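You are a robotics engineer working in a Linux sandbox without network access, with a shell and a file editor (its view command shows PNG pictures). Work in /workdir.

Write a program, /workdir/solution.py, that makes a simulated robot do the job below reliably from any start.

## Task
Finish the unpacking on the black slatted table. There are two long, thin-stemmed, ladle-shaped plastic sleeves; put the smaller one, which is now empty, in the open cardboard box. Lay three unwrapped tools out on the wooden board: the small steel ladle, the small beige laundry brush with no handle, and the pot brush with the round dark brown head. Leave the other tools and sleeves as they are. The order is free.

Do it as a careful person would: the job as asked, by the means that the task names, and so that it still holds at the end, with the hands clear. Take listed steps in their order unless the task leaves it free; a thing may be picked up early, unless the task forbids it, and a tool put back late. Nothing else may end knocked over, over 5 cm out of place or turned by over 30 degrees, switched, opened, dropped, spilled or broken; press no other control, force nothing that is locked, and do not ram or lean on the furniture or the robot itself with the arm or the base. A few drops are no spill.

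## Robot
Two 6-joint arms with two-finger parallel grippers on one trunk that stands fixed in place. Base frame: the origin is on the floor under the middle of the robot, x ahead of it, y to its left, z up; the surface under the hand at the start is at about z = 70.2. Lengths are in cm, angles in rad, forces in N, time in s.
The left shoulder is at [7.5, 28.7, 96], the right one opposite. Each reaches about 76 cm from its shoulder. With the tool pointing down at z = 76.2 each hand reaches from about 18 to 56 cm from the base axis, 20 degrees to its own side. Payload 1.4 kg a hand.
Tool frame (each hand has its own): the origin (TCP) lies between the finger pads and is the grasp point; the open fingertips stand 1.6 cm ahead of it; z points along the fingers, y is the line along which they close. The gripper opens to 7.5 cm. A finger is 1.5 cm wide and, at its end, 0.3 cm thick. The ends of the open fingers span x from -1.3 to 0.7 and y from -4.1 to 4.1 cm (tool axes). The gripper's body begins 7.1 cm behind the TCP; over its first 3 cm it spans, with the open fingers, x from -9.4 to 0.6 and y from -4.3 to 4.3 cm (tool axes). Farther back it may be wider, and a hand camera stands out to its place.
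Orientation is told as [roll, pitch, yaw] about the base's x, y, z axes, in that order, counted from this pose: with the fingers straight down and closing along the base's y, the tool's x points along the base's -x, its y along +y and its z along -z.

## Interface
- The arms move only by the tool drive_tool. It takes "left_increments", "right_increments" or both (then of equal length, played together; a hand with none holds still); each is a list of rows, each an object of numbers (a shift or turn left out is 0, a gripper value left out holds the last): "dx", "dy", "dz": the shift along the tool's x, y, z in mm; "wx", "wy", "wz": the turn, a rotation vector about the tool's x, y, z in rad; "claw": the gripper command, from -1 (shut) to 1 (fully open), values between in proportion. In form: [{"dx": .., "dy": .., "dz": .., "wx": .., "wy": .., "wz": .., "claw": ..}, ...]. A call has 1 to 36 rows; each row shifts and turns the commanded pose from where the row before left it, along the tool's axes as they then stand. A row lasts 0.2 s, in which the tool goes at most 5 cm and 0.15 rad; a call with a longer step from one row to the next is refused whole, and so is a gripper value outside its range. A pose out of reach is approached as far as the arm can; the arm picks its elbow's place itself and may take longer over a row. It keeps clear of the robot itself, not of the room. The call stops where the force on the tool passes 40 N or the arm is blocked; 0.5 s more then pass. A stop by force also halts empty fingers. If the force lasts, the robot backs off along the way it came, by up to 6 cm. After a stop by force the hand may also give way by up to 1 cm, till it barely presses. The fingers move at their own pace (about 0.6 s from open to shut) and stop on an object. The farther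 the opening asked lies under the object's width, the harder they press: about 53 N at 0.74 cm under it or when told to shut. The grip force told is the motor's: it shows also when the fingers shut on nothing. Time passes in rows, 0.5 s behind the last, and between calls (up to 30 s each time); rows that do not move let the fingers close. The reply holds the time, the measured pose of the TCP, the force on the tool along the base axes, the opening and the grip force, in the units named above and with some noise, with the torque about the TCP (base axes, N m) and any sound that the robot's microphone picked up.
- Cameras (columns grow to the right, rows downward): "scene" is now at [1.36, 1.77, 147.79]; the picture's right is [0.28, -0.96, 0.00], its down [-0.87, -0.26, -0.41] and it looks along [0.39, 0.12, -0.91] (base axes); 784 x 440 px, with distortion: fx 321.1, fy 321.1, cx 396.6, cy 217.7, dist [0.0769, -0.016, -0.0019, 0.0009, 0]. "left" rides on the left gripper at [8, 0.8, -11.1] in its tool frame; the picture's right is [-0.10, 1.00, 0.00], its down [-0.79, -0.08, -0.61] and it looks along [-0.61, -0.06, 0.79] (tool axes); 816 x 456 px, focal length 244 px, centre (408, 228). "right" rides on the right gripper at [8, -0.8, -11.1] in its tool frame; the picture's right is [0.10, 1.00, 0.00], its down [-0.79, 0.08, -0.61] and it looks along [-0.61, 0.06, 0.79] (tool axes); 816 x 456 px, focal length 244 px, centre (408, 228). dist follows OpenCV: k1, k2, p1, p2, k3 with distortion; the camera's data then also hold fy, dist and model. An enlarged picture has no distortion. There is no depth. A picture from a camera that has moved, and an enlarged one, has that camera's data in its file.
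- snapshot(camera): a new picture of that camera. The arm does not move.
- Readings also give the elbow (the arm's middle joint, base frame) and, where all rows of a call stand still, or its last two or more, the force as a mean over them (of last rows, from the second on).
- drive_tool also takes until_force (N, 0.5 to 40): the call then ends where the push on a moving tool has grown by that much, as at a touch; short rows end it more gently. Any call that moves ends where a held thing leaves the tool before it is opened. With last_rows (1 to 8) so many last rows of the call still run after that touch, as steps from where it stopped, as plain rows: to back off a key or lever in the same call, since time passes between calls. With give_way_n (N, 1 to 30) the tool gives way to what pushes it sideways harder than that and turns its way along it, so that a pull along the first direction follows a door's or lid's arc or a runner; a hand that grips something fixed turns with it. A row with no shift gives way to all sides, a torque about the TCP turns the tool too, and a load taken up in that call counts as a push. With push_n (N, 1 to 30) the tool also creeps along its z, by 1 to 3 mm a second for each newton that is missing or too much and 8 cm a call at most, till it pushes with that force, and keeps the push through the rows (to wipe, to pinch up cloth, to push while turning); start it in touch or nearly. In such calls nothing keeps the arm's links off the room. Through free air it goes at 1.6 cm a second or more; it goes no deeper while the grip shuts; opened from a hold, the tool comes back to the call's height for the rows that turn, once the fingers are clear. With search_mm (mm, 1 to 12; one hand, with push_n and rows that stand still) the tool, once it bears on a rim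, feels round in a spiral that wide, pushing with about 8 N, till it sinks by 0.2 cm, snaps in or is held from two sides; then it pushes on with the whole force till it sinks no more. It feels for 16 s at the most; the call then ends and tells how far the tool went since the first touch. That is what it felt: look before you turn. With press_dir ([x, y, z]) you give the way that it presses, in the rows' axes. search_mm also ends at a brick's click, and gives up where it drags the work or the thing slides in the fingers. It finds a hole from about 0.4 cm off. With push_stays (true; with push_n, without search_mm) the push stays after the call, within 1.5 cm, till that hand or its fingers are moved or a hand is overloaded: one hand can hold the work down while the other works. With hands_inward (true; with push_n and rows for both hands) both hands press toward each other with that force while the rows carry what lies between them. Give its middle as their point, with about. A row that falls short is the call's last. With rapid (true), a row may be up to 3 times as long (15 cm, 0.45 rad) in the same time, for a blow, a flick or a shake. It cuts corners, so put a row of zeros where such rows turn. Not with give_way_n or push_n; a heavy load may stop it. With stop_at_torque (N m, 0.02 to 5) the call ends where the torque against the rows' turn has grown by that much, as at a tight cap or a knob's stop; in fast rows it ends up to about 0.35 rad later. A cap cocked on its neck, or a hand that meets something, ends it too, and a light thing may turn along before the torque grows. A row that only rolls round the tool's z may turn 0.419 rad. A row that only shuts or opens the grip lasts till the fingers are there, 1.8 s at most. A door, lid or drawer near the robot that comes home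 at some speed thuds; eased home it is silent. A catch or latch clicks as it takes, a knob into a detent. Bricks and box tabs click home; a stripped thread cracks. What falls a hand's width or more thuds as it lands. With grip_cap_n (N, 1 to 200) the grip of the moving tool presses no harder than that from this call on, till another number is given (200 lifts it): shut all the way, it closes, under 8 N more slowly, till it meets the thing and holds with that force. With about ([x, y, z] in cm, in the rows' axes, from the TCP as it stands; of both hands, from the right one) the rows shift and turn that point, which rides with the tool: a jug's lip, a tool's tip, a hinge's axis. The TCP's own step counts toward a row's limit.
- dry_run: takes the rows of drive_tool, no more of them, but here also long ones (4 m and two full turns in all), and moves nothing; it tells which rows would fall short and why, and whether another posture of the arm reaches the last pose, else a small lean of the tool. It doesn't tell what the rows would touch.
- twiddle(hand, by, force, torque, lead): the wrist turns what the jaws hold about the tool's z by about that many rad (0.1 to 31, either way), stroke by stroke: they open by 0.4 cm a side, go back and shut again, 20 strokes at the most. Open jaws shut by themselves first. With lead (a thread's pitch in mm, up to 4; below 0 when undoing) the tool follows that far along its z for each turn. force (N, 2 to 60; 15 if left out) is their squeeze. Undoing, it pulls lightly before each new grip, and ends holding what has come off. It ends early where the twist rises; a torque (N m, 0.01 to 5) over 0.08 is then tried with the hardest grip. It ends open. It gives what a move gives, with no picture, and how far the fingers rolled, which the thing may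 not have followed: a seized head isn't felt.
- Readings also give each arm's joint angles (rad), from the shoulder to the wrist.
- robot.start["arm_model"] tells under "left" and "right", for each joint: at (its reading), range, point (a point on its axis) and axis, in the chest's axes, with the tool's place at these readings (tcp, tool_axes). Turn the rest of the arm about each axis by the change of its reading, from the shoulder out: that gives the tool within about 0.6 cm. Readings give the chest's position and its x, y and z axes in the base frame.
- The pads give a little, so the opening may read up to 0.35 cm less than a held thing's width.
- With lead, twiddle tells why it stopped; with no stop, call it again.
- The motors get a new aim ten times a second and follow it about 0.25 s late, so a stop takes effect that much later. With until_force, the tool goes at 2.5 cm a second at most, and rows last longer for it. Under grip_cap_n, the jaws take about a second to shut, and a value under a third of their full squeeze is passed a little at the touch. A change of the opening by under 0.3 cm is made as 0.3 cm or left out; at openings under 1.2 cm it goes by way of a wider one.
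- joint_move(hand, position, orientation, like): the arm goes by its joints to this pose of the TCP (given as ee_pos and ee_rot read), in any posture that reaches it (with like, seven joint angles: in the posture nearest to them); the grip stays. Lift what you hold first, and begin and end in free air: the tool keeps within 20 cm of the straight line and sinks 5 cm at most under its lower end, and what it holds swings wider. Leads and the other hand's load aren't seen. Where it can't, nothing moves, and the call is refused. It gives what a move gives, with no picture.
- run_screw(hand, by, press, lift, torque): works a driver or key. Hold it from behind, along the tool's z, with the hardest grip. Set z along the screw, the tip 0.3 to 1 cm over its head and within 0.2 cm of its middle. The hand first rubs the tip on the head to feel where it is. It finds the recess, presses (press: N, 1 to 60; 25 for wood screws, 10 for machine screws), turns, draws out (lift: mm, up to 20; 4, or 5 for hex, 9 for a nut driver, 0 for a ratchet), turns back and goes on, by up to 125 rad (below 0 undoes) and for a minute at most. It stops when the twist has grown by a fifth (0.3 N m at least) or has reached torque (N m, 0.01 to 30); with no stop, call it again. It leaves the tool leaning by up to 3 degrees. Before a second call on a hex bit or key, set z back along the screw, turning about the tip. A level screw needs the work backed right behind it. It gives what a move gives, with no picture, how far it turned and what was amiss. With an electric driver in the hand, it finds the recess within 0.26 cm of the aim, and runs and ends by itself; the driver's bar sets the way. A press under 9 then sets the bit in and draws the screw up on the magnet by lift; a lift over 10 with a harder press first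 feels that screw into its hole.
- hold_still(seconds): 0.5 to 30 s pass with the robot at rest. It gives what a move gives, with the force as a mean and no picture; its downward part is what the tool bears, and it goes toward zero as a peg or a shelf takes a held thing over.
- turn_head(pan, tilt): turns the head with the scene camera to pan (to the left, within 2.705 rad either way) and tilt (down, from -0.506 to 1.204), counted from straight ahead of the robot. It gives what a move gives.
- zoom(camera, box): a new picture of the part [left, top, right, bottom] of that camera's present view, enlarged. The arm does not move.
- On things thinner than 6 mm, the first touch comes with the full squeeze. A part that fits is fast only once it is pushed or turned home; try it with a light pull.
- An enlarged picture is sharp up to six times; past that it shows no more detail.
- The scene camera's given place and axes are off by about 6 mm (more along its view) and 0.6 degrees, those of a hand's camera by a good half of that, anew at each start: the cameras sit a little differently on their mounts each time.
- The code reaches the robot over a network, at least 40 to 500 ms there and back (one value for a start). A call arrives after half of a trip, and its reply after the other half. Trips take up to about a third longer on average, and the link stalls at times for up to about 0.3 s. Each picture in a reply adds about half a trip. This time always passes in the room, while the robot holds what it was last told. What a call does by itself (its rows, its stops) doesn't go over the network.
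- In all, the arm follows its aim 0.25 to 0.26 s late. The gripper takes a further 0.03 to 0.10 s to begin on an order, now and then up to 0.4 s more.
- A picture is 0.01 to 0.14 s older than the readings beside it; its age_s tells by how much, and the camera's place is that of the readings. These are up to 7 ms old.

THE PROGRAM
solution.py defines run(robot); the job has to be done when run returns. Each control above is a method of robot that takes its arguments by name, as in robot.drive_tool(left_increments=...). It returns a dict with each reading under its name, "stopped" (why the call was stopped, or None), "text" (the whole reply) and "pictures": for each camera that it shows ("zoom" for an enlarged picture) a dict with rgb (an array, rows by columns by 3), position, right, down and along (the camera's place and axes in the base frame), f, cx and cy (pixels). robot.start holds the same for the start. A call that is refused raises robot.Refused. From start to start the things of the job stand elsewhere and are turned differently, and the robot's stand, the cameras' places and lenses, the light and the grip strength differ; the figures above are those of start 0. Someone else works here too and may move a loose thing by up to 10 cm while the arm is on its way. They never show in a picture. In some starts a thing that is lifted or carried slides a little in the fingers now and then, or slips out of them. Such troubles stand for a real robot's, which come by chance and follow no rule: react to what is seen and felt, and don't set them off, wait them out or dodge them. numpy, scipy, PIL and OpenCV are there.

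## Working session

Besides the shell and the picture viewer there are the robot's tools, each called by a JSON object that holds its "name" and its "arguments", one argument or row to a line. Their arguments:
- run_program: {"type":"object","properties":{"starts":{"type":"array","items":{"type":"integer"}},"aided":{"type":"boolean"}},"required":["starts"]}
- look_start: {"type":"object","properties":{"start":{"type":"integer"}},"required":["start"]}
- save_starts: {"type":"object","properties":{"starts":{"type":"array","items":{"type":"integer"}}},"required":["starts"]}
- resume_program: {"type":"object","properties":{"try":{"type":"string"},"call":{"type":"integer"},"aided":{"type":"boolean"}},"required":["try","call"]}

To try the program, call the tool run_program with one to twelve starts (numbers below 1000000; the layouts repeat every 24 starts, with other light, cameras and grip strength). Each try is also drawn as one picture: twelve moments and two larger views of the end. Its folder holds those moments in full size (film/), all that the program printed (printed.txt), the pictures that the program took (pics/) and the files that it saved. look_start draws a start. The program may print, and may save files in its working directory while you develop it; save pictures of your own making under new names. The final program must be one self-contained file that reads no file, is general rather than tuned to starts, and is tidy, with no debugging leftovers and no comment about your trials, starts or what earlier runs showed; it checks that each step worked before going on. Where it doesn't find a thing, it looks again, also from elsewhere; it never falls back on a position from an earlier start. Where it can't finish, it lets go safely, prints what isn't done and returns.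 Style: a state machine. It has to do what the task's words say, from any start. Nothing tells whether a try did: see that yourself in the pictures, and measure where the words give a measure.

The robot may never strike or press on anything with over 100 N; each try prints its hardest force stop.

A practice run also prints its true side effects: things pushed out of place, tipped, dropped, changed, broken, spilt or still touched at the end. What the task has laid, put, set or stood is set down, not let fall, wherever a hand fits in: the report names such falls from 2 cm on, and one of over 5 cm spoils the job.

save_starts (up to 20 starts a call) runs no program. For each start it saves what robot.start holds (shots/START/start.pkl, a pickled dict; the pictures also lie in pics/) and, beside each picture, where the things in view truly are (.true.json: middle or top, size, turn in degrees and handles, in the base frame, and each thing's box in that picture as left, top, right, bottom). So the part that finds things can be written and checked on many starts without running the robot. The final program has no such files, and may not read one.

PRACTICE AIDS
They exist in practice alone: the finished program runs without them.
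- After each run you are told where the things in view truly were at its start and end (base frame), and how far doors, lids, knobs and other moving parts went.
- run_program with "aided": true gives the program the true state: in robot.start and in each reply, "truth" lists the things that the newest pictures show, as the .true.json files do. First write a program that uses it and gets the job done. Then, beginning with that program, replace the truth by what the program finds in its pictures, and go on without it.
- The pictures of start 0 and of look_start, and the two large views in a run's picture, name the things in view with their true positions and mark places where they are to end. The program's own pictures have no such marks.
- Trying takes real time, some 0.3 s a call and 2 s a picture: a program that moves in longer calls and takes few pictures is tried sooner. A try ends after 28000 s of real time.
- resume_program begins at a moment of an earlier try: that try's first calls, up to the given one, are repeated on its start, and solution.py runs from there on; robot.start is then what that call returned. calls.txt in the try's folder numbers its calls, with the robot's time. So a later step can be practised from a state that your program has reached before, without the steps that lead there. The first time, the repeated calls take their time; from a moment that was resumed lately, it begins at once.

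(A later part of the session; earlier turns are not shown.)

```bash
cd /workdir/dev && cat m3.py m4.py
```

```text
# ------------------------------------------------------------------ the robot

FREE_PACE, LADEN_PACE, FINE_PACE, CREEP_PACE = 3.2, 1.5, 0.8, 0.04    # cm a row


class Interrupted(Exception):
    """A move was stopped, or a step turned out not to have worked."""


class Arm:
    """One arm: its kinematics, the offset between its readings and its real hand, and its moves.

    Joint frames (`read`, `aim`, `forward`) are in the robot's own reckoning; all others are real.
    """

    LINKS = (26.4, 25.22, 7.39)
    STRAIGHT = 0.2403                           # the elbow's reading with the arm stretched
    TCP = np.array([4.4, 0.0, 16.65])           # from the wrist, in tool axes
    LOW = np.array([-2.45, -1.45, 0.38, -1.45, -1.4, -1.97])
    HIGH = np.array([2.45, 1.95, 2.95, 1.45, 1.4, 1.97])

    def __init__(self, robot, hand):
        self.robot, self.hand = robot, hand
        self.side = 1 if hand == 'left' else -1
        self.shoulder = np.array([6.0, 30.0 * self.side, 96.0])
        self.twist = np.zeros(3)                # how the hand is really turned, in the wrist's axes
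        self.shift = np.array([0, 0, -0.35])    # and how it is really shifted
        self.mount = 0.0                        # how far sideways its camera really sits
        self.top_pace = FREE_PACE
        self.adrift = False                     # whether `aim` may differ from what the motors are told
        self.jammed = False                     # whether its last stop was by force
        self.note(robot.start)
        self.aim = self.read

    def note(self, reply):
        rotation = Rotation.from_euler('xyz', reply[self.hand + '_ee_rot']).as_matrix()
        self.read = np.array(reply[self.hand + '_ee_pos'], float), rotation @ FINGERS_DOWN
        self.opening, self.squeeze = reply[self.hand + '_opening'], reply[self.hand + '_finger_force']

    # -- kinematics

    def knuckles(self, joints):
        """The places of the shoulder, the elbow and the wrist's two joints."""
        out = level(joints[0])
        tilts = np.cumsum(joints[1:4]) - [0, self.STRAIGHT, 0]
        links = [n * (np.sin(t) * out + np.cos(t) * UP) for n, t in zip(self.LINKS, tilts)]
        return np.cumsum([self.shoulder + 2 * out] + links, axis=0)

    def forward(self, joints):
        swing, shoulder, elbow, wrist, sideways, roll = joints
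        axes = (turn([0, 0, swing]) @ turn([0, shoulder + elbow + wrist, 0])
                @ turn([-sideways, 0, 0]) @ turn([0, 0, roll]))
        return self.knuckles(joints)[-1] + axes @ self.TCP, axes

    def inverse(self, frame):
        """The joints for a frame, the elbow stretched at most, and the reach that is to spare."""
        upper, fore, last = self.LINKS
        wrist = frame[0] - frame[1] @ self.TCP - self.shoulder
        swing = np.arctan2(wrist[1], wrist[0])
        axes = turn([0, 0, -swing]) @ frame[1]
        tilt = np.arctan2(axes[0, 2], axes[2, 2]) % (2 * np.pi)
        sideways = np.arcsin(np.clip(axes[1, 2], -1, 1))
        out, up = np.hypot(*wrist[:2]) - 2 - last * np.sin(tilt), wrist[2] - last * np.cos(tilt)
        span = np.hypot(out, up)
        cosine = (span ** 2 - upper ** 2 - fore ** 2) / (2 * upper * fore)
        bend = np.arccos(np.clip(cosine, -1, np.cos(self.LOW[2] - self.STRAIGHT)))
        shoulder = np.arctan2(out, up) - np.arctan2(fore * np.sin(bend), upper + fore * np.cos(bend))
        elbow = bend + self.STRAIGHT
        roll = np.arctan2(axes[1, 0], axes[1, 1])
        return np.array([swing, shoulder, elbow, tilt - shoulder - elbow, sideways, roll]), upper + fore - span

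    def nearest(self, frame):
        return np.clip(self.inverse(frame)[0], self.LOW, self.HIGH)

    def skew(self, frame, twist):
        return turn(turn([0, 0, -self.inverse(frame)[0][5]]) @ twist)

    def real(self, frame):
        return frame[0] + self.shift, frame[1] @ self.skew(frame, self.twist)

    def reckoned(self, frame):
        return frame[0] - self.shift, frame[1] @ self.skew(frame, -self.twist)

    @property
    def frame(self):
        return self.real(self.read)

    def ease(self, frame):
        """How comfortably the hand reaches a frame: 1 with room to spare, 0 at a limit."""
        joints, spare = self.inverse(self.reckoned(frame))
        leeway = np.minimum(self.HIGH - joints, joints - self.LOW)
        leeway[2] = self.HIGH[2] - joints[2]
        return min(1.0, spare / 2.0, leeway.min() / 0.2)

    def stance(self, swing, tucked=False):
        """The joints with the hand held high over the table, or tucked in close to the shoulder."""
        return np.array([swing, -0.12, 1.84, 1.4, 0, 0] if tucked else [swing, 0, 1.7, 1.1, 0, 0])

    # -- moves

    def drive(self, rows, **options):
        for k in range(0, len(rows), 36):
            reply = self.robot.drive_tool(**{self.hand + '_increments': rows[k:k + 36]}, **options)
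            self.note(reply)
            short = 'out of reach' in reply['text']
            if short or reply['stopped']:
                self.aim = self.read
                self.adrift |= short
                self.jammed = bool(reply['stopped']) and 'left the tool' not in reply['stopped']
                if self.jammed or 'claw' not in rows[0]:
                    raise Interrupted(reply['stopped'] or 'the arm fell short')

    def follow(self, path, pace=FREE_PACE):
        """Go through a list of joint positions at about `pace` cm a row."""
        path = np.array([self.nearest(self.aim)] + list(path))
        frames = [self.forward(joints) for joints in path]
        lengths = [max(np.linalg.norm(b[0] - a[0]), 30 * np.linalg.norm(turn_between(a[1], b[1])), 20 * step)
                   for a, b, step in zip(frames, frames[1:], abs(np.diff(path, axis=0)).max(1))]
        along = np.cumsum([0] + lengths)
        count = int(along[-1] / min(pace, self.top_pace) * 1.2) + 1
        even = np.arange(1, count + 1) / count
        rows = []
        for s in along[-1] * (even - 0.2 * np.sin(2 * np.pi * even) / (2 * np.pi)):
            goal = self.forward([np.interp(s, along, column) for column in path.T])
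            step = [*self.aim[1].T @ (goal[0] - self.aim[0]) * 10, *turn_between(self.aim[1], goal[1])]
            rows.append(dict(zip(('dx', 'dy', 'dz', 'wx', 'wy', 'wz'), map(float, step))))
            self.aim = goal
        self.drive(rows)

    def line(self, start, shift, rotation=(0, 0, 0)):
        """The joints along a straight move from a joint frame, as far as the arm reaches."""
        count = int(max(np.linalg.norm(shift), 15 * np.linalg.norm(rotation))) + 1
        return [self.nearest((start[0] + np.multiply(shift, s), turn(np.multiply(rotation, s)) @ start[1]))
                for s in np.arange(1, count + 1) / count]

    def nudge(self, shift, rotation=(0, 0, 0)):
        self.follow(self.line(self.aim, shift, rotation), FINE_PACE)

    def settle(self, goal, tries=3, within=0.15):
        """Bring the hand to a nearby frame, making up for the joints' give but never bearing down hard."""
        wanted = self.reckoned(goal)[0]
        for _ in range(tries):
            position, axes = self.frame
            shift, rotation = goal[0] - position, axes @ turn_between(axes, goal[1])
            if max(np.linalg.norm(shift), 8 * np.linalg.norm(rotation)) < within:
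                break
            deepest = max(0.5, wanted[2] - self.read[0][2] + 2.2)
            aim = np.clip(self.aim[0] + shift, wanted - [1.2, 1.2, deepest], wanted + [1.2, 1.2, 3])
            if np.linalg.norm(aim - self.aim[0]) < 0.05 < np.linalg.norm(shift) - within:
                break
            self.nudge(aim - self.aim[0], rotation)

    def press_on(self, goal):
        """Come down to about this frame, till the hand lags enough to bear lightly on what is there."""
        self.settle(moved(goal, 1.2 * UP))
        height = self.frame[0][2]
        for pressed in np.arange(1, 8) * 0.6:
            self.nudge(-0.6 * UP)
            if pressed - (height - self.frame[0][2]) > 1.2 and self.frame[0][2] < goal[0][2] + 0.7:
                break

    def relax(self):
        """Stop bearing on whatever the hand has come down on."""
        lag = self.read[0] - self.aim[0]
        if lag[2] > 1:
            self.nudge(lag * (1 - 0.8 / lag[2]))

    def open(self, width):
        self.drive([{'claw': float(np.clip(width / 3.75 - 1, -1, 1))}])

    def shut(self, force):
        self.drive([{'claw': -1.0}] * 3, grip_cap_n=force)

    def pinch(self, force):
        """Close on a film by position, since a capped grip first meets thin things with its full squeeze."""
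        for width in (0.19, 0.16, 0.0):
            self.drive([{'claw': width / 3.75 - 1}] * 3, grip_cap_n=200)
            if self.squeeze >= force:
                break

    def stand(self, swing):
        """Go to a stance by the robot's own planner, which knows its body and leaves the aim exact."""
        goal = self.forward(self.stance(swing))
        orientation = Rotation.from_matrix(goal[1] @ FINGERS_DOWN).as_euler('xyz')
        self.note(self.robot.joint_move(hand=self.hand, position=goal[0].tolist(), orientation=orientation.tolist()))
        self.aim, self.adrift = goal, False

    # -- camera

    def raw_picture(self):
        picture = camera_picture(self.robot.snapshot(camera=self.hand), self.hand)
        picture['cast'] = colour_cast(picture['rgb'])
        half = self.opening / 2
        body = [(x, y, z) for x in (0.6, -4) for y in (-5.5, 5.5) for z in (-6.6, -12)]
        fingers = [[(0.5, s * half, 1.7), (0.5, s * (half + 0.5), 1.7), (-1.4, s * (half - 0.2), 1.7),
                    (0.7, s * (half + 3.2), -6.2), (0.7, s * (half - 0.2), -7), (-6, s * (half - 0.2), -6)]
                   for s in (1, -1)]
        for piece in [body] + fingers:
            fill_hull(picture['clear'], project(picture, self.read[0] + np.array(piece) @ self.read[1].T), 0)
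        return picture

    def corrected(self, picture, read):
        position, axes = self.real(read)
        return reposed(picture, read[0], axes @ read[1].T, position - read[0] + self.mount * axes[:, 1])

    def picture(self):
        return self.corrected(self.raw_picture(), self.read)

    def blot_out(self, picture):
        """Mark where this arm stands in the way in a picture from the head."""
        position, axes = self.frame
        hand = position + np.array([[-4, 0, -9], [-0.5, 0, 0], [8, 0, -11]]) @ axes.T
        points = np.vstack([self.knuckles(self.nearest(self.read)), hand])
        cube = np.array(list(product((-1, 1), repeat=3)))
        for a, b, half in ((0, 1, 4.5), (1, 2, 4.5), (2, 3, 4.2), (3, 4, 4.5), (4, 5, 3.2), (4, 6, 1.5)):
            fill_hull(picture['clear'], project(picture, np.vstack(points[[a, b], None] + half * cube)), 0)


def camera_picture(reply, key):
    picture = dict(reply['pictures'][key])
    picture.update({k: np.array(picture[k], float) for k in ('position', 'right', 'down', 'along')})
    picture['clear'] = np.full(picture['rgb'].shape[:2], 255, np.uint8)
    return picture


class Head:
    """The scene camera and the offset of its mount."""

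    TILT = 1.0

    def __init__(self, robot):
        self.robot = robot
        self.offset = np.zeros(6)    # shift and turn, along the picture's right, down and view
        self.pan, self.wide = 0.0, None

    def face(self, pan):
        self.pan = float(pan)
        self.robot.turn_head(pan=self.pan, tilt=self.TILT)

    def raw_overview(self):
        self.wide = camera_picture(self.robot.snapshot(camera='scene'), 'scene')
        self.wide['cast'] = colour_cast(self.wide['rgb'])
        return self.wide

    def raw_close_up(self, point):
        size = np.array(self.wide['rgb'].shape[1::-1])
        box = size * 0.88 * self.wide['f'] / size[0]
        corner = np.clip(project(self.wide, point) - box / 2, 0, size - box)
        reply = self.robot.zoom(camera='scene', box=[int(n) for n in (*corner, *corner + box)])
        return {**camera_picture(reply, 'zoom'), 'cast': self.wide['cast']}

    def corrected(self, picture):
        axes = np.column_stack([self.wide[k] for k in ('right', 'down', 'along')])
        return reposed(picture, picture['position'], turn(axes @ self.offset[3:]), axes @ self.offset[:3])

    def close_up(self, point):
        return self.corrected(self.raw_close_up(point))

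    def pictures(self):
        """The whole view, and the reachable part of it enlarged."""
        overview = self.corrected(self.raw_overview())
        tiles = [turn([0, 0, self.pan]) @ [x, y, TABLE] for x in (70, 36) for y in (23, -19)]
        return [overview] + [self.close_up(point) for point in tiles]


def calibrate(head, arms, poses, shots):
    """Find the offsets of the head camera and the hands that make all their pictures agree.

    `poses` holds the board and the box; each shot is (owner, name, raw picture, arm reading, pose
    as first seen in it). Returns the poses that go with the offsets.
    """
    spread = np.r_[0.35, 0.35, 0.7, [0.007] * 3, np.tile([0.3, 0.3, 0.3, 0.05, 0.05, 0.05], 2), [30.0] * 6]
    start = np.r_[np.zeros(6), np.tile([0, 0, -0.35, 0, 0, 0], 2), np.ravel([p[:3] for p in poses.values()])]

    def adopt(values):
        head.offset = values[:6]
        for arm, own in zip(arms, values[6:18].reshape(2, 6)):
            arm.shift, arm.twist = own[:3], own[3:]
        pictures = [head.corrected(picture) if owner is head else owner.corrected(picture, read)
                    for owner, _, picture, read, _ in shots]
        return pictures, {name: Pose(*place) for name, place in zip(poses, values[18:].reshape(2, 3))}

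    def misfits(values, edges):
        pictures, places = adopt(values)
        off = [edge_misfits(picture, places[shot[1]], own, search) for picture, shot, own in zip(pictures, shots, edges)]
        return np.concatenate(off + [(values - start) / spread])

    values = start
    for search in (18, 10, 5, 3):
        pictures, places = adopt(values)
        edges = [outline_edges(picture, name, first if values is start else places[name], search)
                 for picture, (_, name, _, _, first) in zip(pictures, shots)]
        values = least_squares(misfits, values, args=(edges,), x_scale=np.minimum(spread, 0.3)).x
    return adopt(values)[1]


# ------------------------------------------------------------------ what is where

class World:
    """The poses of the known things, and a map of everything else on the table."""

    ROBOT = np.array(row_of_posts((PLATE[0] - 1, -41), (PLATE[0] - 1, 41), 1, PLATE[2] + 0.5)
                     + [(0, y, 15, PLATE[2] + 0.5) for y in (-27, -14, 0, 14, 27)]
                     + [(6, y, 6.5, 125) for y in (-30, 30)] + [(0, 0, 6, 160)], float)

    def __init__(self):
        self.poses = {}
        self.laid = set()    # the things that the robot has laid down flat
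        self.fallen = set()  # the tools that have slipped from the hand and are yet to be laid down
        self.clutter = np.zeros((0, 4))
        self.not_sleeve = None    # once the sleeve may be crumpled: the clutter as it was before
< truncated lines 312-457 >
...ing, hold.lean)


def squared(hold):
    """The hold once the closing fingers have turned the thing square to them."""
    return hold._replace(heading=hold.heading - wrap(hold.heading, np.pi))


def drag_frames(name, pose, spot, hold, drag):
    """The hand along a drag; it rights itself as it comes nearer."""
    leans = np.linspace(hold.lean, min(hold.lean, DRAGS[0].leans[-1]), 6)
    for place, lean in zip(np.linspace(pose, spot, 6), leans):
        yield hold_frame(name, Pose(*place), hold._replace(lean=lean), drag)


def hand_pucks(frame, opening):
    """The hand as upright cylinders: rows of x, y, radius, bottom, and the clearance wanted."""
    half = opening / 2
    pair = [(0.3, half + 0.1, 1.2, 0.45, 1), (-0.9, half + 0.1, 1.2, 0.45, 1),
            (-0.5, half + 0.3, -2, 1, 1.5), (-2.2, half + 0.3, -2, 1, 1.5),
            (-1, half + 1, -5.5, 1.7, 2), (-4.5, half + 1, -5.5, 1.7, 2),
            (-1.6, 3.2, -9, 2.3, 2.5), (-7.2, 3.2, -9, 2.3, 2.5)]
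    single = [(-4.4, 0, -14, 4, 3), (-4.4, 0, -21, 4.5, 3), (-9, 0, -19, 3.5, 3),
              (3.5, 0, -11.1, 1, 3), (8, 0, -11.1, 1.8, 3)]
    balls = np.array([(x, s * y, z, r, want) for x, y, z, r, want in pair for s in (1, -1)] + single)
    centres = frame[0] + balls[:, :3] @ frame[1].T
    bottoms = centres[:, 2] - balls[:, 3]
    bottoms[:4] += 0.8    # the fingertips are meant to come close to what a thing lies on
    return np.column_stack([centres[:, :2], balls[:, 3], bottoms, balls[:, 4]])


def load_pucks(name, pose):
    posts = np.array(MODELS[name].posts, float)
    bottoms = pose.outward(posts[:, :3] * [1, 1, 0])
    return np.column_stack([bottoms[:, :2], posts[:, 2], bottoms[:, 2] - GRIPS[name].droop,
                            np.full(len(posts), 3)])


def room(pucks, posts):
    """The least clearance, as a share of what is wanted; heights are known twice as well as places."""
    near = posts[np.hypot(*(posts[:, :2] - pucks[0, :2]).T) < 26 + posts[:, 2]]
    beside = cdist(pucks[:, :2], near[:, :2]) - pucks[:, 2:3] - near[:, 2]
    clearance = np.maximum(beside, 2 * (pucks[:, 3:4] - near[:, 3])).min(1, initial=99)
    return (np.minimum(clearance, 2 * (pucks[:, 3] - TABLE)) / pucks[:, 4]).min()


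class Planner:
    """Chooses how to move one thing in the world as it now stands; `daring` gives up some margin."""

    def __init__(self, world, arms, name, daring=0.0):
        self.world, self.arms, self.name, self.daring = world, arms, name, daring
        self.grip = GRIPS[name]
        self.posts = world.obstacles(without=name, clutter_height=2.2)
        self.targets = self.places_in_box() if name == 'sleeve' else self.places_on_board()

    def comfort(self, arm, frame, opening):
        ease = arm.ease(frame) + self.daring
        return min(ease, room(hand_pucks(frame, opening), self.posts) + 2 * self.daring) if ease > 0 else ease

    def holds(self, pose):
        """The feasible ways to take the thing, as (comfort, flaw, hold), best first."""
        found, own = [], posts_of(self.name, pose)
        for arm, place, skew, flip, lean in product(self.arms, self.grip.places, self.grip.skews, (0, np.pi), LEANS):
            hold = Hold(arm, place, skew + flip, lean)
            frame = hold_frame(self.name, pose, hold)
            comfort = self.comfort(arm, frame, self.grip.opening)
            if comfort > FEASIBLE and room(hand_pucks(frame, 0)[-2:], own) > FEASIBLE:
                rank = self.grip.places.index(place)
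                flaw = rank * (0.1 + 0.3 * rank * pose.pitch) + 1.5 * abs(skew) + 0.25 * abs(lean - 0.15)
                found.append((comfort, flaw, hold))
        return sorted(found, key=lambda option: option[1] - option[0])

    def pair_up(self, pose, holds, targets):
        """The best plan from some holds and some (worth, target), or None."""
        best = None
        for (comfort, flaw, hold), (worth, target) in product(holds, targets):
            if best and comfort - flaw + worth <= best.merit:
                continue
            frame = ride(hold_frame(self.name, pose, squared(hold)), pose, target)
            least = min(comfort, self.comfort(hold.arm, frame, self.grip.release - 0.5))
            if least > FEASIBLE and (not best or least - flaw + worth > best.merit):
                best = Plan(least - flaw + worth, self.name, hold, target)
        return best

    def places_in_box(self):
        """Places for the sleeve; tilting it lets the hand lean clear of the walls."""
        box, found = self.world.poses['box'], []
        tilts = [(pitch, 0) for pitch in (0, -0.2, 0.2, -0.4, 0.4)] + [(0, roll) for roll in (-0.5, 0.5, -0.6, 0.6)]
        for x, y, skew, flip in product((0, -1.5, 1.5, -2.8, 2.8), (0, -2, 2, -3.5, 3.5), (0, -0.25, 0.25), (0, np.pi)):
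            target = Pose(*box.outward([x, y, 0])[:2], box.yaw + skew + flip, BOX_FLOOR)
            spare = inset(self.name, target, box, BOX)
            if spare > 1.2:
                found += [(0.1 * (min(spare, 3.5) - 3.5) - 0.3 * abs(pitch) - 1.5 * abs(roll),
                           target._replace(pitch=pitch, roll=roll)) for pitch, roll in tilts]
        return sorted(found, key=lambda option: -option[0])

    def places_on_board(self):
        """Places for this tool that leave the most room for all three, by many random climbs at once."""
        board, poses = self.world.poses['board'], self.world.poses
        rng, count = np.random.default_rng(0), 160
        places, strides, away = {}, {}, np.arctan2(board.y, board.x) - board.yaw
        for name in TOOLS:
            yaw = poses[name].yaw - board.yaw if name in poses else away
            if name != self.name and self.world.in_place(name):
                places[name], strides[name] = np.tile([*board.inward(poses[name].at)[:2], yaw], (count, 1)), 0
            elif name == 'laundry brush':
                places[name], strides[name] = rng.uniform(-1, 1, (count, 3)) * [8, 4, np.pi], [1, 1, 0]
            else:
                along = [0, 0, np.round(wrap(away if name == 'pot brush' else yaw) / np.pi) * np.pi]
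                places[name], strides[name] = rng.uniform(-1, 1, (count, 3)) * [2, 5, 0.3] + along, [1, 1, 0.08]
        posts = {name: np.array(MODELS[name].posts) for name in TOOLS}
        shoulders = board.inward([arm.shoulder for arm in self.arms])[:, :2]

        def reach_to_spare(name, places):
            """Roughly: by how much the wrist stays within reach with the hand leaning far."""
            sides = (-1,) if name == 'pot brush' else (-1, 1)
            wrists = spread_out(np.array([(GRIPS[name].places[0] + 13.5 * side, 0) for side in sides]), places)
            return 55.5 - np.linalg.norm(wrists[:, :, None] - shoulders, axis=-1).min((1, 2))

        def slack(places):
            discs = {name: spread_out(posts[name], places[name]) for name in TOOLS}
            gaps = [((BOARD[:2] - abs(discs[name])).min(-1) - posts[name][:, 2]).min(-1) + 0.3 for name in TOOLS]
            gaps += [reach_to_spare(name, places[name]) for name in TOOLS if strides[name]]
            for a, b in zip(TOOLS, TOOLS[1:] + TOOLS[:1]):
                apart = np.linalg.norm(discs[a][:, :, None] - discs[b][:, None], axis=-1)
                gaps.append((apart - posts[a][:, 2:3] - posts[b][:, 2]).min((1, 2)))
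            return -np.log(np.exp(-3 * np.array(gaps)).sum(0)) / 3

        value = slack(places)
        for stride in np.geomspace(1.5, 0.08, 250):
            tried = {name: places[name] + stride * rng.normal(size=(count, 3)) * strides[name] for name in TOOLS}
            new = slack(tried)
            for name in TOOLS:
                places[name][new > value] = tried[name][new > value]
            value = np.maximum(value, new)
        return [(0.7 * (value[k] - value.max()),
                 Pose(*board.outward([*places[self.name][k, :2], 0])[:2],
                      board.yaw + places[self.name][k, 2], BOARD_TOP))
                for k in np.argsort(-value)[:80] if value[k] > value.max() - 1.2]

    def direct(self, pose):
        return self.pair_up(pose, self.holds(pose)[:24], self.targets)

    def bare_spots(self, yaws, cost):
        """Poses on bare table, cheapest first; cost takes rows of x, y, yaw."""
        places = np.array(list(product(range(10, 75, 2), range(-75, 76, 2), yaws)), float)
        spare = self.world.elbow_room(self.name, places)
        places, spare = places[spare > 1.5], spare[spare > 1.5]
        costs = cost(places) - 0.2 * np.minimum(spare, 4)
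        return [(-costs[k], Pose(*places[k])) for k in np.argsort(costs)]

    def first_that_helps(self, plans):
        """Of plans that end on the table, an early one from which the thing can go straight to its place."""
        pairs = ((plan, self.direct(plan.target)) for plan in islice(filter(None, plans), 40))
        helpful = islice((pair for pair in pairs if pair[1]), 6)
        return max(helpful, key=lambda pair: pair[0].merit + pair[1].merit, default=(None,))[0]

    def relay(self, pose, holds):
        """Put the thing down where it can be taken anew, by the other hand if need be."""
        home = self.world.poses['box' if self.name == 'sleeve' else 'board']
        spots = self.bare_spots(np.arange(0, 2 * np.pi, np.pi / 12),
                                lambda p: 0.01 * np.hypot(p[:, 0] - home.x, p[:, 1] - home.y)
                                + 0.3 * abs(wrap(p[:, 2] - home.yaw, np.pi)))
        plans = (self.pair_up(pose, holds[:6], [spot]) for spot in spots[:1500] if spot[1].distance(pose) > 3)
        return self.first_that_helps(plan for plan in plans if plan and plan.merit - spots[0][0] > -0.3)

    def drag_to(self, pose, spot):
        path = np.linspace(pose[:3], spot[:3], 6)
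        spare = self.world.elbow_room(self.name, path)
        if spare[1:].min() < min(1.0, spare[0]):
            return None
        best, midway = None, Pose(*path[2])
        for arm, slant, drag in product(self.arms, (0, -0.35, 0.35), DRAGS):
            heading = np.arctan2(*(midway.at - arm.shoulder)[1::-1]) + slant
            straight_back = spot.yaw == pose.yaw and (pose.at - spot.at) @ level(heading) > 0.85 * pose.distance(spot)
            if drag.beyond and not straight_back:
                continue
            for hold in (Hold(arm, 0, heading - midway.yaw, lean) for lean in drag.leans):
                frames = drag_frames(self.name, pose, spot, hold, drag)
                comforts = list(takewhile(lambda comfort: comfort > 0.3,
                                          (self.comfort(arm, frame, drag.opening) for frame in frames)))
                if len(comforts) == len(path):
                    merit = min(comforts) - 0.2 * (abs(slant) + hold.lean) - drag.flaw
                    if not best or merit > best.merit:
                        best = Plan(merit, self.name, hold, spot, drag)
        return best

    def drag(self, pose):
        """Draw the flat brush under the fingertips to where they can get round it."""
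        spots = self.bare_spots(pose.yaw + np.array([0, -0.35, 0.35, -0.7, 0.7]),
                                lambda p: 0.04 * np.hypot(p[:, 0] - pose.x, p[:, 1] - pose.y)
                                + 0.3 * abs(p[:, 2] - pose.yaw))
        handy = (spot for _, spot in spots[:1500] if spot.distance(pose) > 3 and any(
            arm.ease(moved(hold_frame(self.name, spot, Hold(arm, 0, flip, lean)), 2 * level(spot.yaw + flip))) == 1
            for arm, flip, lean in product(self.arms, (0, np.pi), LEANS[2:7:2])))
        return self.first_that_helps(self.drag_to(pose, spot) for spot in handy)

    def stroke(self, pose):
        """For a brush on its edge: (merit, arm, start, end) of a stroke that tips it toward bare table."""
        middle, options = pose.outward([0, 0, 1.2]), []
        for way in (level(pose.yaw + np.pi / 2), level(pose.yaw - np.pi / 2)):
            spare = self.world.elbow_room(self.name, np.array([[*(middle + 4.4 * way)[:2], pose.yaw]]))[0]
            for arm, slant, lean in product(self.arms, (0, -0.35, 0.35, -0.7, 0.7), LEANS[2:]):
                outward = middle - arm.shoulder
                axes = tool_axes(np.arctan2(outward[1], outward[0]) + slant, lean)
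                start, end = ((middle + along * way + up * UP, axes) for along, up in ((-3.5, 4.6), (1.8, 3.0)))
                comfort = min(self.comfort(arm, frame, STROKE_OPENING) for frame in (start, end))
                if comfort > FEASIBLE:
                    merit = comfort + 0.2 * (min(spare, 2) - lean - abs(slant)) - 0.005 * way @ outward
                    options.append((merit, arm, start, end))
        return max(options, key=lambda option: option[0], default=None)

    def plan(self):
        pose = self.world.poses[self.name]
        holds = self.holds(pose)
        direct = self.pair_up(pose, holds[:24], self.targets)
        if self.name == 'laundry brush' and pose.z == TABLE and not (direct and direct.merit > 0.25):
            return self.drag(pose) or direct or self.relay(pose, holds)
        return direct or self.relay(pose, holds)


def out_from_under_plate(pucks):
    """The shortest level shift that takes the pucks clear of the plate that carries the arms."""
    depths = np.add(PLATE[:2], 3) + pucks[:, 2:3] - abs(pucks[:, :2])
    ahead, aside = depths[(depths > 0).all(1)].max(0, initial=0)
    return np.array([ahead, 0, 0] if ahead <= aside else [0, aside * np.sign(pucks[0, 1]), 0])


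def route(world, arm, goal, load=None):
    """Joints up, across and down to a frame, as low as clears everything; load is (name, pose, frame)."""
    posts = world.obstacles(without=load and load[0], clutter_height=6)
    goal, best = arm.reckoned(goal), None

    def carried(frame):
        name, pose, taken = load
        pucks = load_pucks(name, pose)
        pucks[:, [0, 1, 3]] = frame[0] + (pucks[:, [0, 1, 3]] - taken[0]) @ taken[1] @ frame[1].T
        return pucks

    def clearance(joints):
        frame = arm.real(arm.forward(joints))
        pucks = np.vstack([hand_pucks(frame, arm.opening) - [0, 0, 0, 1, 0]] + ([carried(frame)] if load else []))
        pucks[:, 4] = 4.5
        return room(pucks, posts)

    start, lead = arm.aim, []
    if load and start[0][2] < PLATE[2] and (way_out := out_from_under_plate(carried(arm.real(start)))).any():
        lifted = moved(start, UP * max(0, TABLE + 7 - start[0][2]))
        lead = arm.line(start, lifted[0] - start[0]) + arm.line(lifted, way_out)
        start = moved(lifted, way_out)
    for height in range(78, 101, 2):
        rise = arm.line(start, UP * max(0, height - start[0][2]))
        fall = arm.line(goal, UP * max(0, height - goal[0][2]))[::-1] + [arm.nearest(goal)]
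        across = list(np.linspace(rise[-1], fall[0], 25))
        least = min(map(clearance, across))
        if not best or least > best[0]:
            best = least, lead + rise + across + fall
        if least >= 1:
            break
    return best[1]
```

```bash
cd /workdir/dev && sed -n 1,165p m4.py
```

```text
# ------------------------------------------------------------------ what is where

class World:
    """The poses of the known things, and a map of everything else on the table."""

    ROBOT = np.array(row_of_posts((PLATE[0] - 1, -41), (PLATE[0] - 1, 41), 1, PLATE[2] + 0.5)
                     + [(0, y, 15, PLATE[2] + 0.5) for y in (-27, -14, 0, 14, 27)]
                     + [(6, y, 6.5, 125) for y in (-30, 30)] + [(0, 0, 6, 160)], float)

    def __init__(self):
        self.poses = {}
        self.laid = set()    # the things that the robot has laid down flat
        self.fallen = set()  # the tools that have slipped from the hand and are yet to be laid down
        self.clutter = np.zeros((0, 4))
        self.not_sleeve = None    # once the sleeve may be crumpled: the clutter as it was before
        self.boxed = False        # whether the hand has seen the sleeve lying in the box
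        self.table = self.bare = None

    def support(self, pose):
        """The height of what lies under a place: the board, the box's floor or the table."""
        for name, size, height in (('board', BOARD, BOARD_TOP), ('box', BOX, BOX_FLOOR)):
            if name in self.poses and (abs(self.poses[name].inward(pose.at)[:2]) < size[:2]).all():
                return height
        return TABLE

    def odd_ways(self, name):
        """How a thing may be resting other than flat."""
        if name == 'laundry brush' and name in self.fallen:
            return [ON_EDGE]
        return [PROPPED] if name == 'pot brush' and name not in self.laid else []

    def restings(self, eye, name, pose):
        """The ways a thing could lie that would be seen where this pose is."""
        if name not in GRIPS:
            return [pose]
        ways = []
        for way in [dict(z=self.support(pose))] + self.odd_ways(name):
            x, y = flatten(eye, pose.at + 1.5 * UP, way['z'] + 1.5)
            ways.append(Pose(x, y, pose.yaw, **way))
        return ways

    def best_of(self, pictures, name, guesses):
        eye = pictures[0]['position']
        fits = [refine(pictures, name, way) for guess in guesses for way in self.restings(eye, name, guess)]
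        return max(((score - 0.05 * bool(pose.roll), pose) for score, pose in fits), key=lambda fit: fit[0])

    def find(self, pictures, name, around=None, reach=14.0, lenience=0.0):
        """Look where the thing was last, then all round; note and return its pose, or None."""
        if name == 'sleeve' and (self.boxed or shows_in_box(pictures, self.poses['box'])):
            self.poses[name] = self.poses['box']._replace(z=BOX_FLOOR)
            return self.poses[name]
        sure = MODELS[name].sure - lenience
        if name == 'sleeve' and self.not_sleeve is not None:
            pictures, sure = [blotted(picture, self.not_sleeve, 0.7) for picture in pictures], 0.38
        last = self.poses.get(name)
        score, pose = self.best_of(pictures, name, [last]) if last else (0, None)
        if score < sure + (0.18 if name in self.fallen else 0.08):
            guess = around or last
            guesses = {guess, *(guess._replace(**way) for way in self.odd_ways(name))}
            others = [other for guess in guesses for other in hunt(pictures, name, guess, reach)]
            score, pose = max((score, pose), self.best_of(pictures, name, others), key=lambda fit: fit[0])
        if score < sure:
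            return None
        self.poses[name] = pose
        return pose

    def expect_crumpled_sleeve(self):
        if self.not_sleeve is None:
            self.not_sleeve = self.clutter[:, [0, 1, 3]] + 0.8 * UP

    def has_moved(self, pictures, name):
        """Whether a thing, though partly hidden, fits clearly better elsewhere; if so, note where."""
        old = self.poses[name]
        stays, _ = map_around(pictures, name, old, 4, 0.15).match(name, old, [old.yaw], 0.9, blur=1.5)[0]
        score, new = self.best_of(pictures, name, hunt(pictures, name, old, 12)[:2])
        if score < max(stays + 0.1, 0.35) or new.distance(old) < 1.5:
            return False
        self.poses[name] = new = new._replace(yaw=old.yaw + wrap(new.yaw - old.yaw, np.pi))
        for rider, pose in self.poses.items():
            if pose.z == (BOARD_TOP if name == 'board' else BOX_FLOOR):
                x, y, _ = new.outward(old.inward(pose.at))
                self.poses[rider] = pose._replace(x=x, y=y, yaw=pose.yaw + new.yaw - old.yaw)
        return True

    def map_table(self, pictures, middle):
        """Tell the bare black table from whatever else shows besides the known things."""
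        view = self.table = Map(pictures, middle.at[:2] - 60, middle.at[:2] + 60, TABLE + 0.8, 0.4)
        value = view.rgb.max(-1)
        bright = value > max(60, 2.3 * np.percentile(value[view.seen > 0], 20))
        busy = cv2.morphologyEx(np.uint8(bright & ~view.sheen(bright)), cv2.MORPH_OPEN, np.ones((3, 3)))
        known, top, hidden = np.zeros_like(busy), np.zeros_like(busy), np.uint8(view.seen == 0)
        _, patches, sizes, _ = cv2.connectedComponentsWithStats(1 - (busy | hidden), connectivity=4)
        wide = (patches > 0) & (sizes[patches, cv2.CC_STAT_AREA] * view.cell ** 2 > 60)
        fill_hull(top, np.argwhere(wide)[:, ::-1], 1)    # what is bright outside it is the floor
        for name, pose in self.poses.items():
            for _, points in MODELS[name].parts:
                fill_hull(hidden if name in ('box', 'cup') else known, view.cells(pose.outward(points)), 1)
        busy[cv2.dilate(known | hidden, np.ones((5, 5))) > 0] = 0
        rows, columns = np.nonzero((busy & top)[::2, ::2])
        places = view.low + np.column_stack([columns, rows]) * 2 * view.cell
        self.clutter = np.column_stack([places, np.tile([0.4, TABLE], (len(places), 1))])
        self.bare = cv2.distanceTransform(1 - (busy | hidden), cv2.DIST_L2, 5) * view.cell

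    def obstacles(self, without, clutter_height):
        known = [posts_of(name, pose) for name, pose in self.poses.items() if name != without]
        return np.vstack([self.ROBOT, self.clutter + [0, 0, 0, clutter_height]] + known)

    def elbow_room(self, name, places):
        """For rows of x, y, yaw: how much bare table would be left all round the thing lying there."""
        posts = np.array(MODELS[name].posts)
        discs = spread_out(posts, places)
        cells = (discs - self.table.low) / self.table.cell
        bare = self.bare.copy()
        for other, pose in self.poses.items():
            if other != name:
                cover = np.ones(bare.shape, np.uint8)
                for x, y, radius, _ in posts_of(other, pose):
                    centre = np.round(((x, y) - self.table.low) / self.table.cell).astype(int)
                    cv2.circle(cover, tuple(centre.tolist()), round(radius / self.table.cell), 0, -1)
                bare = np.minimum(bare, cv2.distanceTransform(cover, cv2.DIST_L2, 5) * self.table.cell)
        return (map_coordinates(bare, [cells[..., 1], cells[..., 0]], order=1) - posts[:, 2]).min(-1)

    def in_place(self, name):
        pose = self.poses.get(name)
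        if pose is None or name in self.fallen:
            return False
        if name == 'sleeve':
            return pose.z == BOX_FLOOR
        earlier = [other for other in TOOLS[:TOOLS.index(name)] if self.in_place(other)]
        return (inset(name, pose, self.poses['board'], BOARD) > -1.2
                and all(gap(posts_of(name, pose), posts_of(o, self.poses[o])) > -1.0 for o in earlier))


def spread_out(posts, places):
    """The middles of a thing's posts for each row of x, y, yaw."""
    turned = (posts[:, 0] + 1j * posts[:, 1]) * np.exp(1j * places[..., 2:3])
    return np.stack([places[..., :1] + turned.real, places[..., 1:2] + turned.imag], -1)


# ------------------------------------------------------------------ planning

# A hold: the arm, where along the thing it grips, its heading from the thing's axis, and its lean.
Hold = namedtuple('Hold', 'arm place heading lean')
Plan = namedtuple('Plan', 'merit name hold target drag', defaults=(None,))
LEANS = np.radians([-20, -10, 0, 10, 20, 28, 35, 41, 46, 50, 54])
FEASIBLE = 0.1

# Ways to draw the flat brush over the table: the pads press on its top, or, where the hand has to
# lean too far for them to bear, the fingers hook over its far rim, `beyond` its middle.
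Drag = namedtuple('Drag', 'beyond height opening leans flaw')
DRAGS = (Drag(0.0, 4.1, 3.2, np.radians([20, 28, 35]), 0.0),
         Drag(3.4, 3.0, 5.2, np.radians([41, 46, 50, 54]), 0.1),
         Drag(2.6, 3.5, 5.4, np.radians([54, 58]), 0.4))
STROKE_OPENING = 1.4


def hold_frame(name, pose, hold, drag=None):
    heading = pose.yaw + hold.heading
    ahead = (drag.beyond - 1.2 * np.sin(hold.lean)) if drag else -GRIPS[name].lead * np.sin(hold.lean)
    position = pose.outward([hold.place, 0, (drag or GRIPS[name]).height]) + ahead * level(heading)
    return position, tool_axes(heading, hold.lean)


def squared(hold):
    """The hold once the closing fingers have turned the thing square to them."""
```

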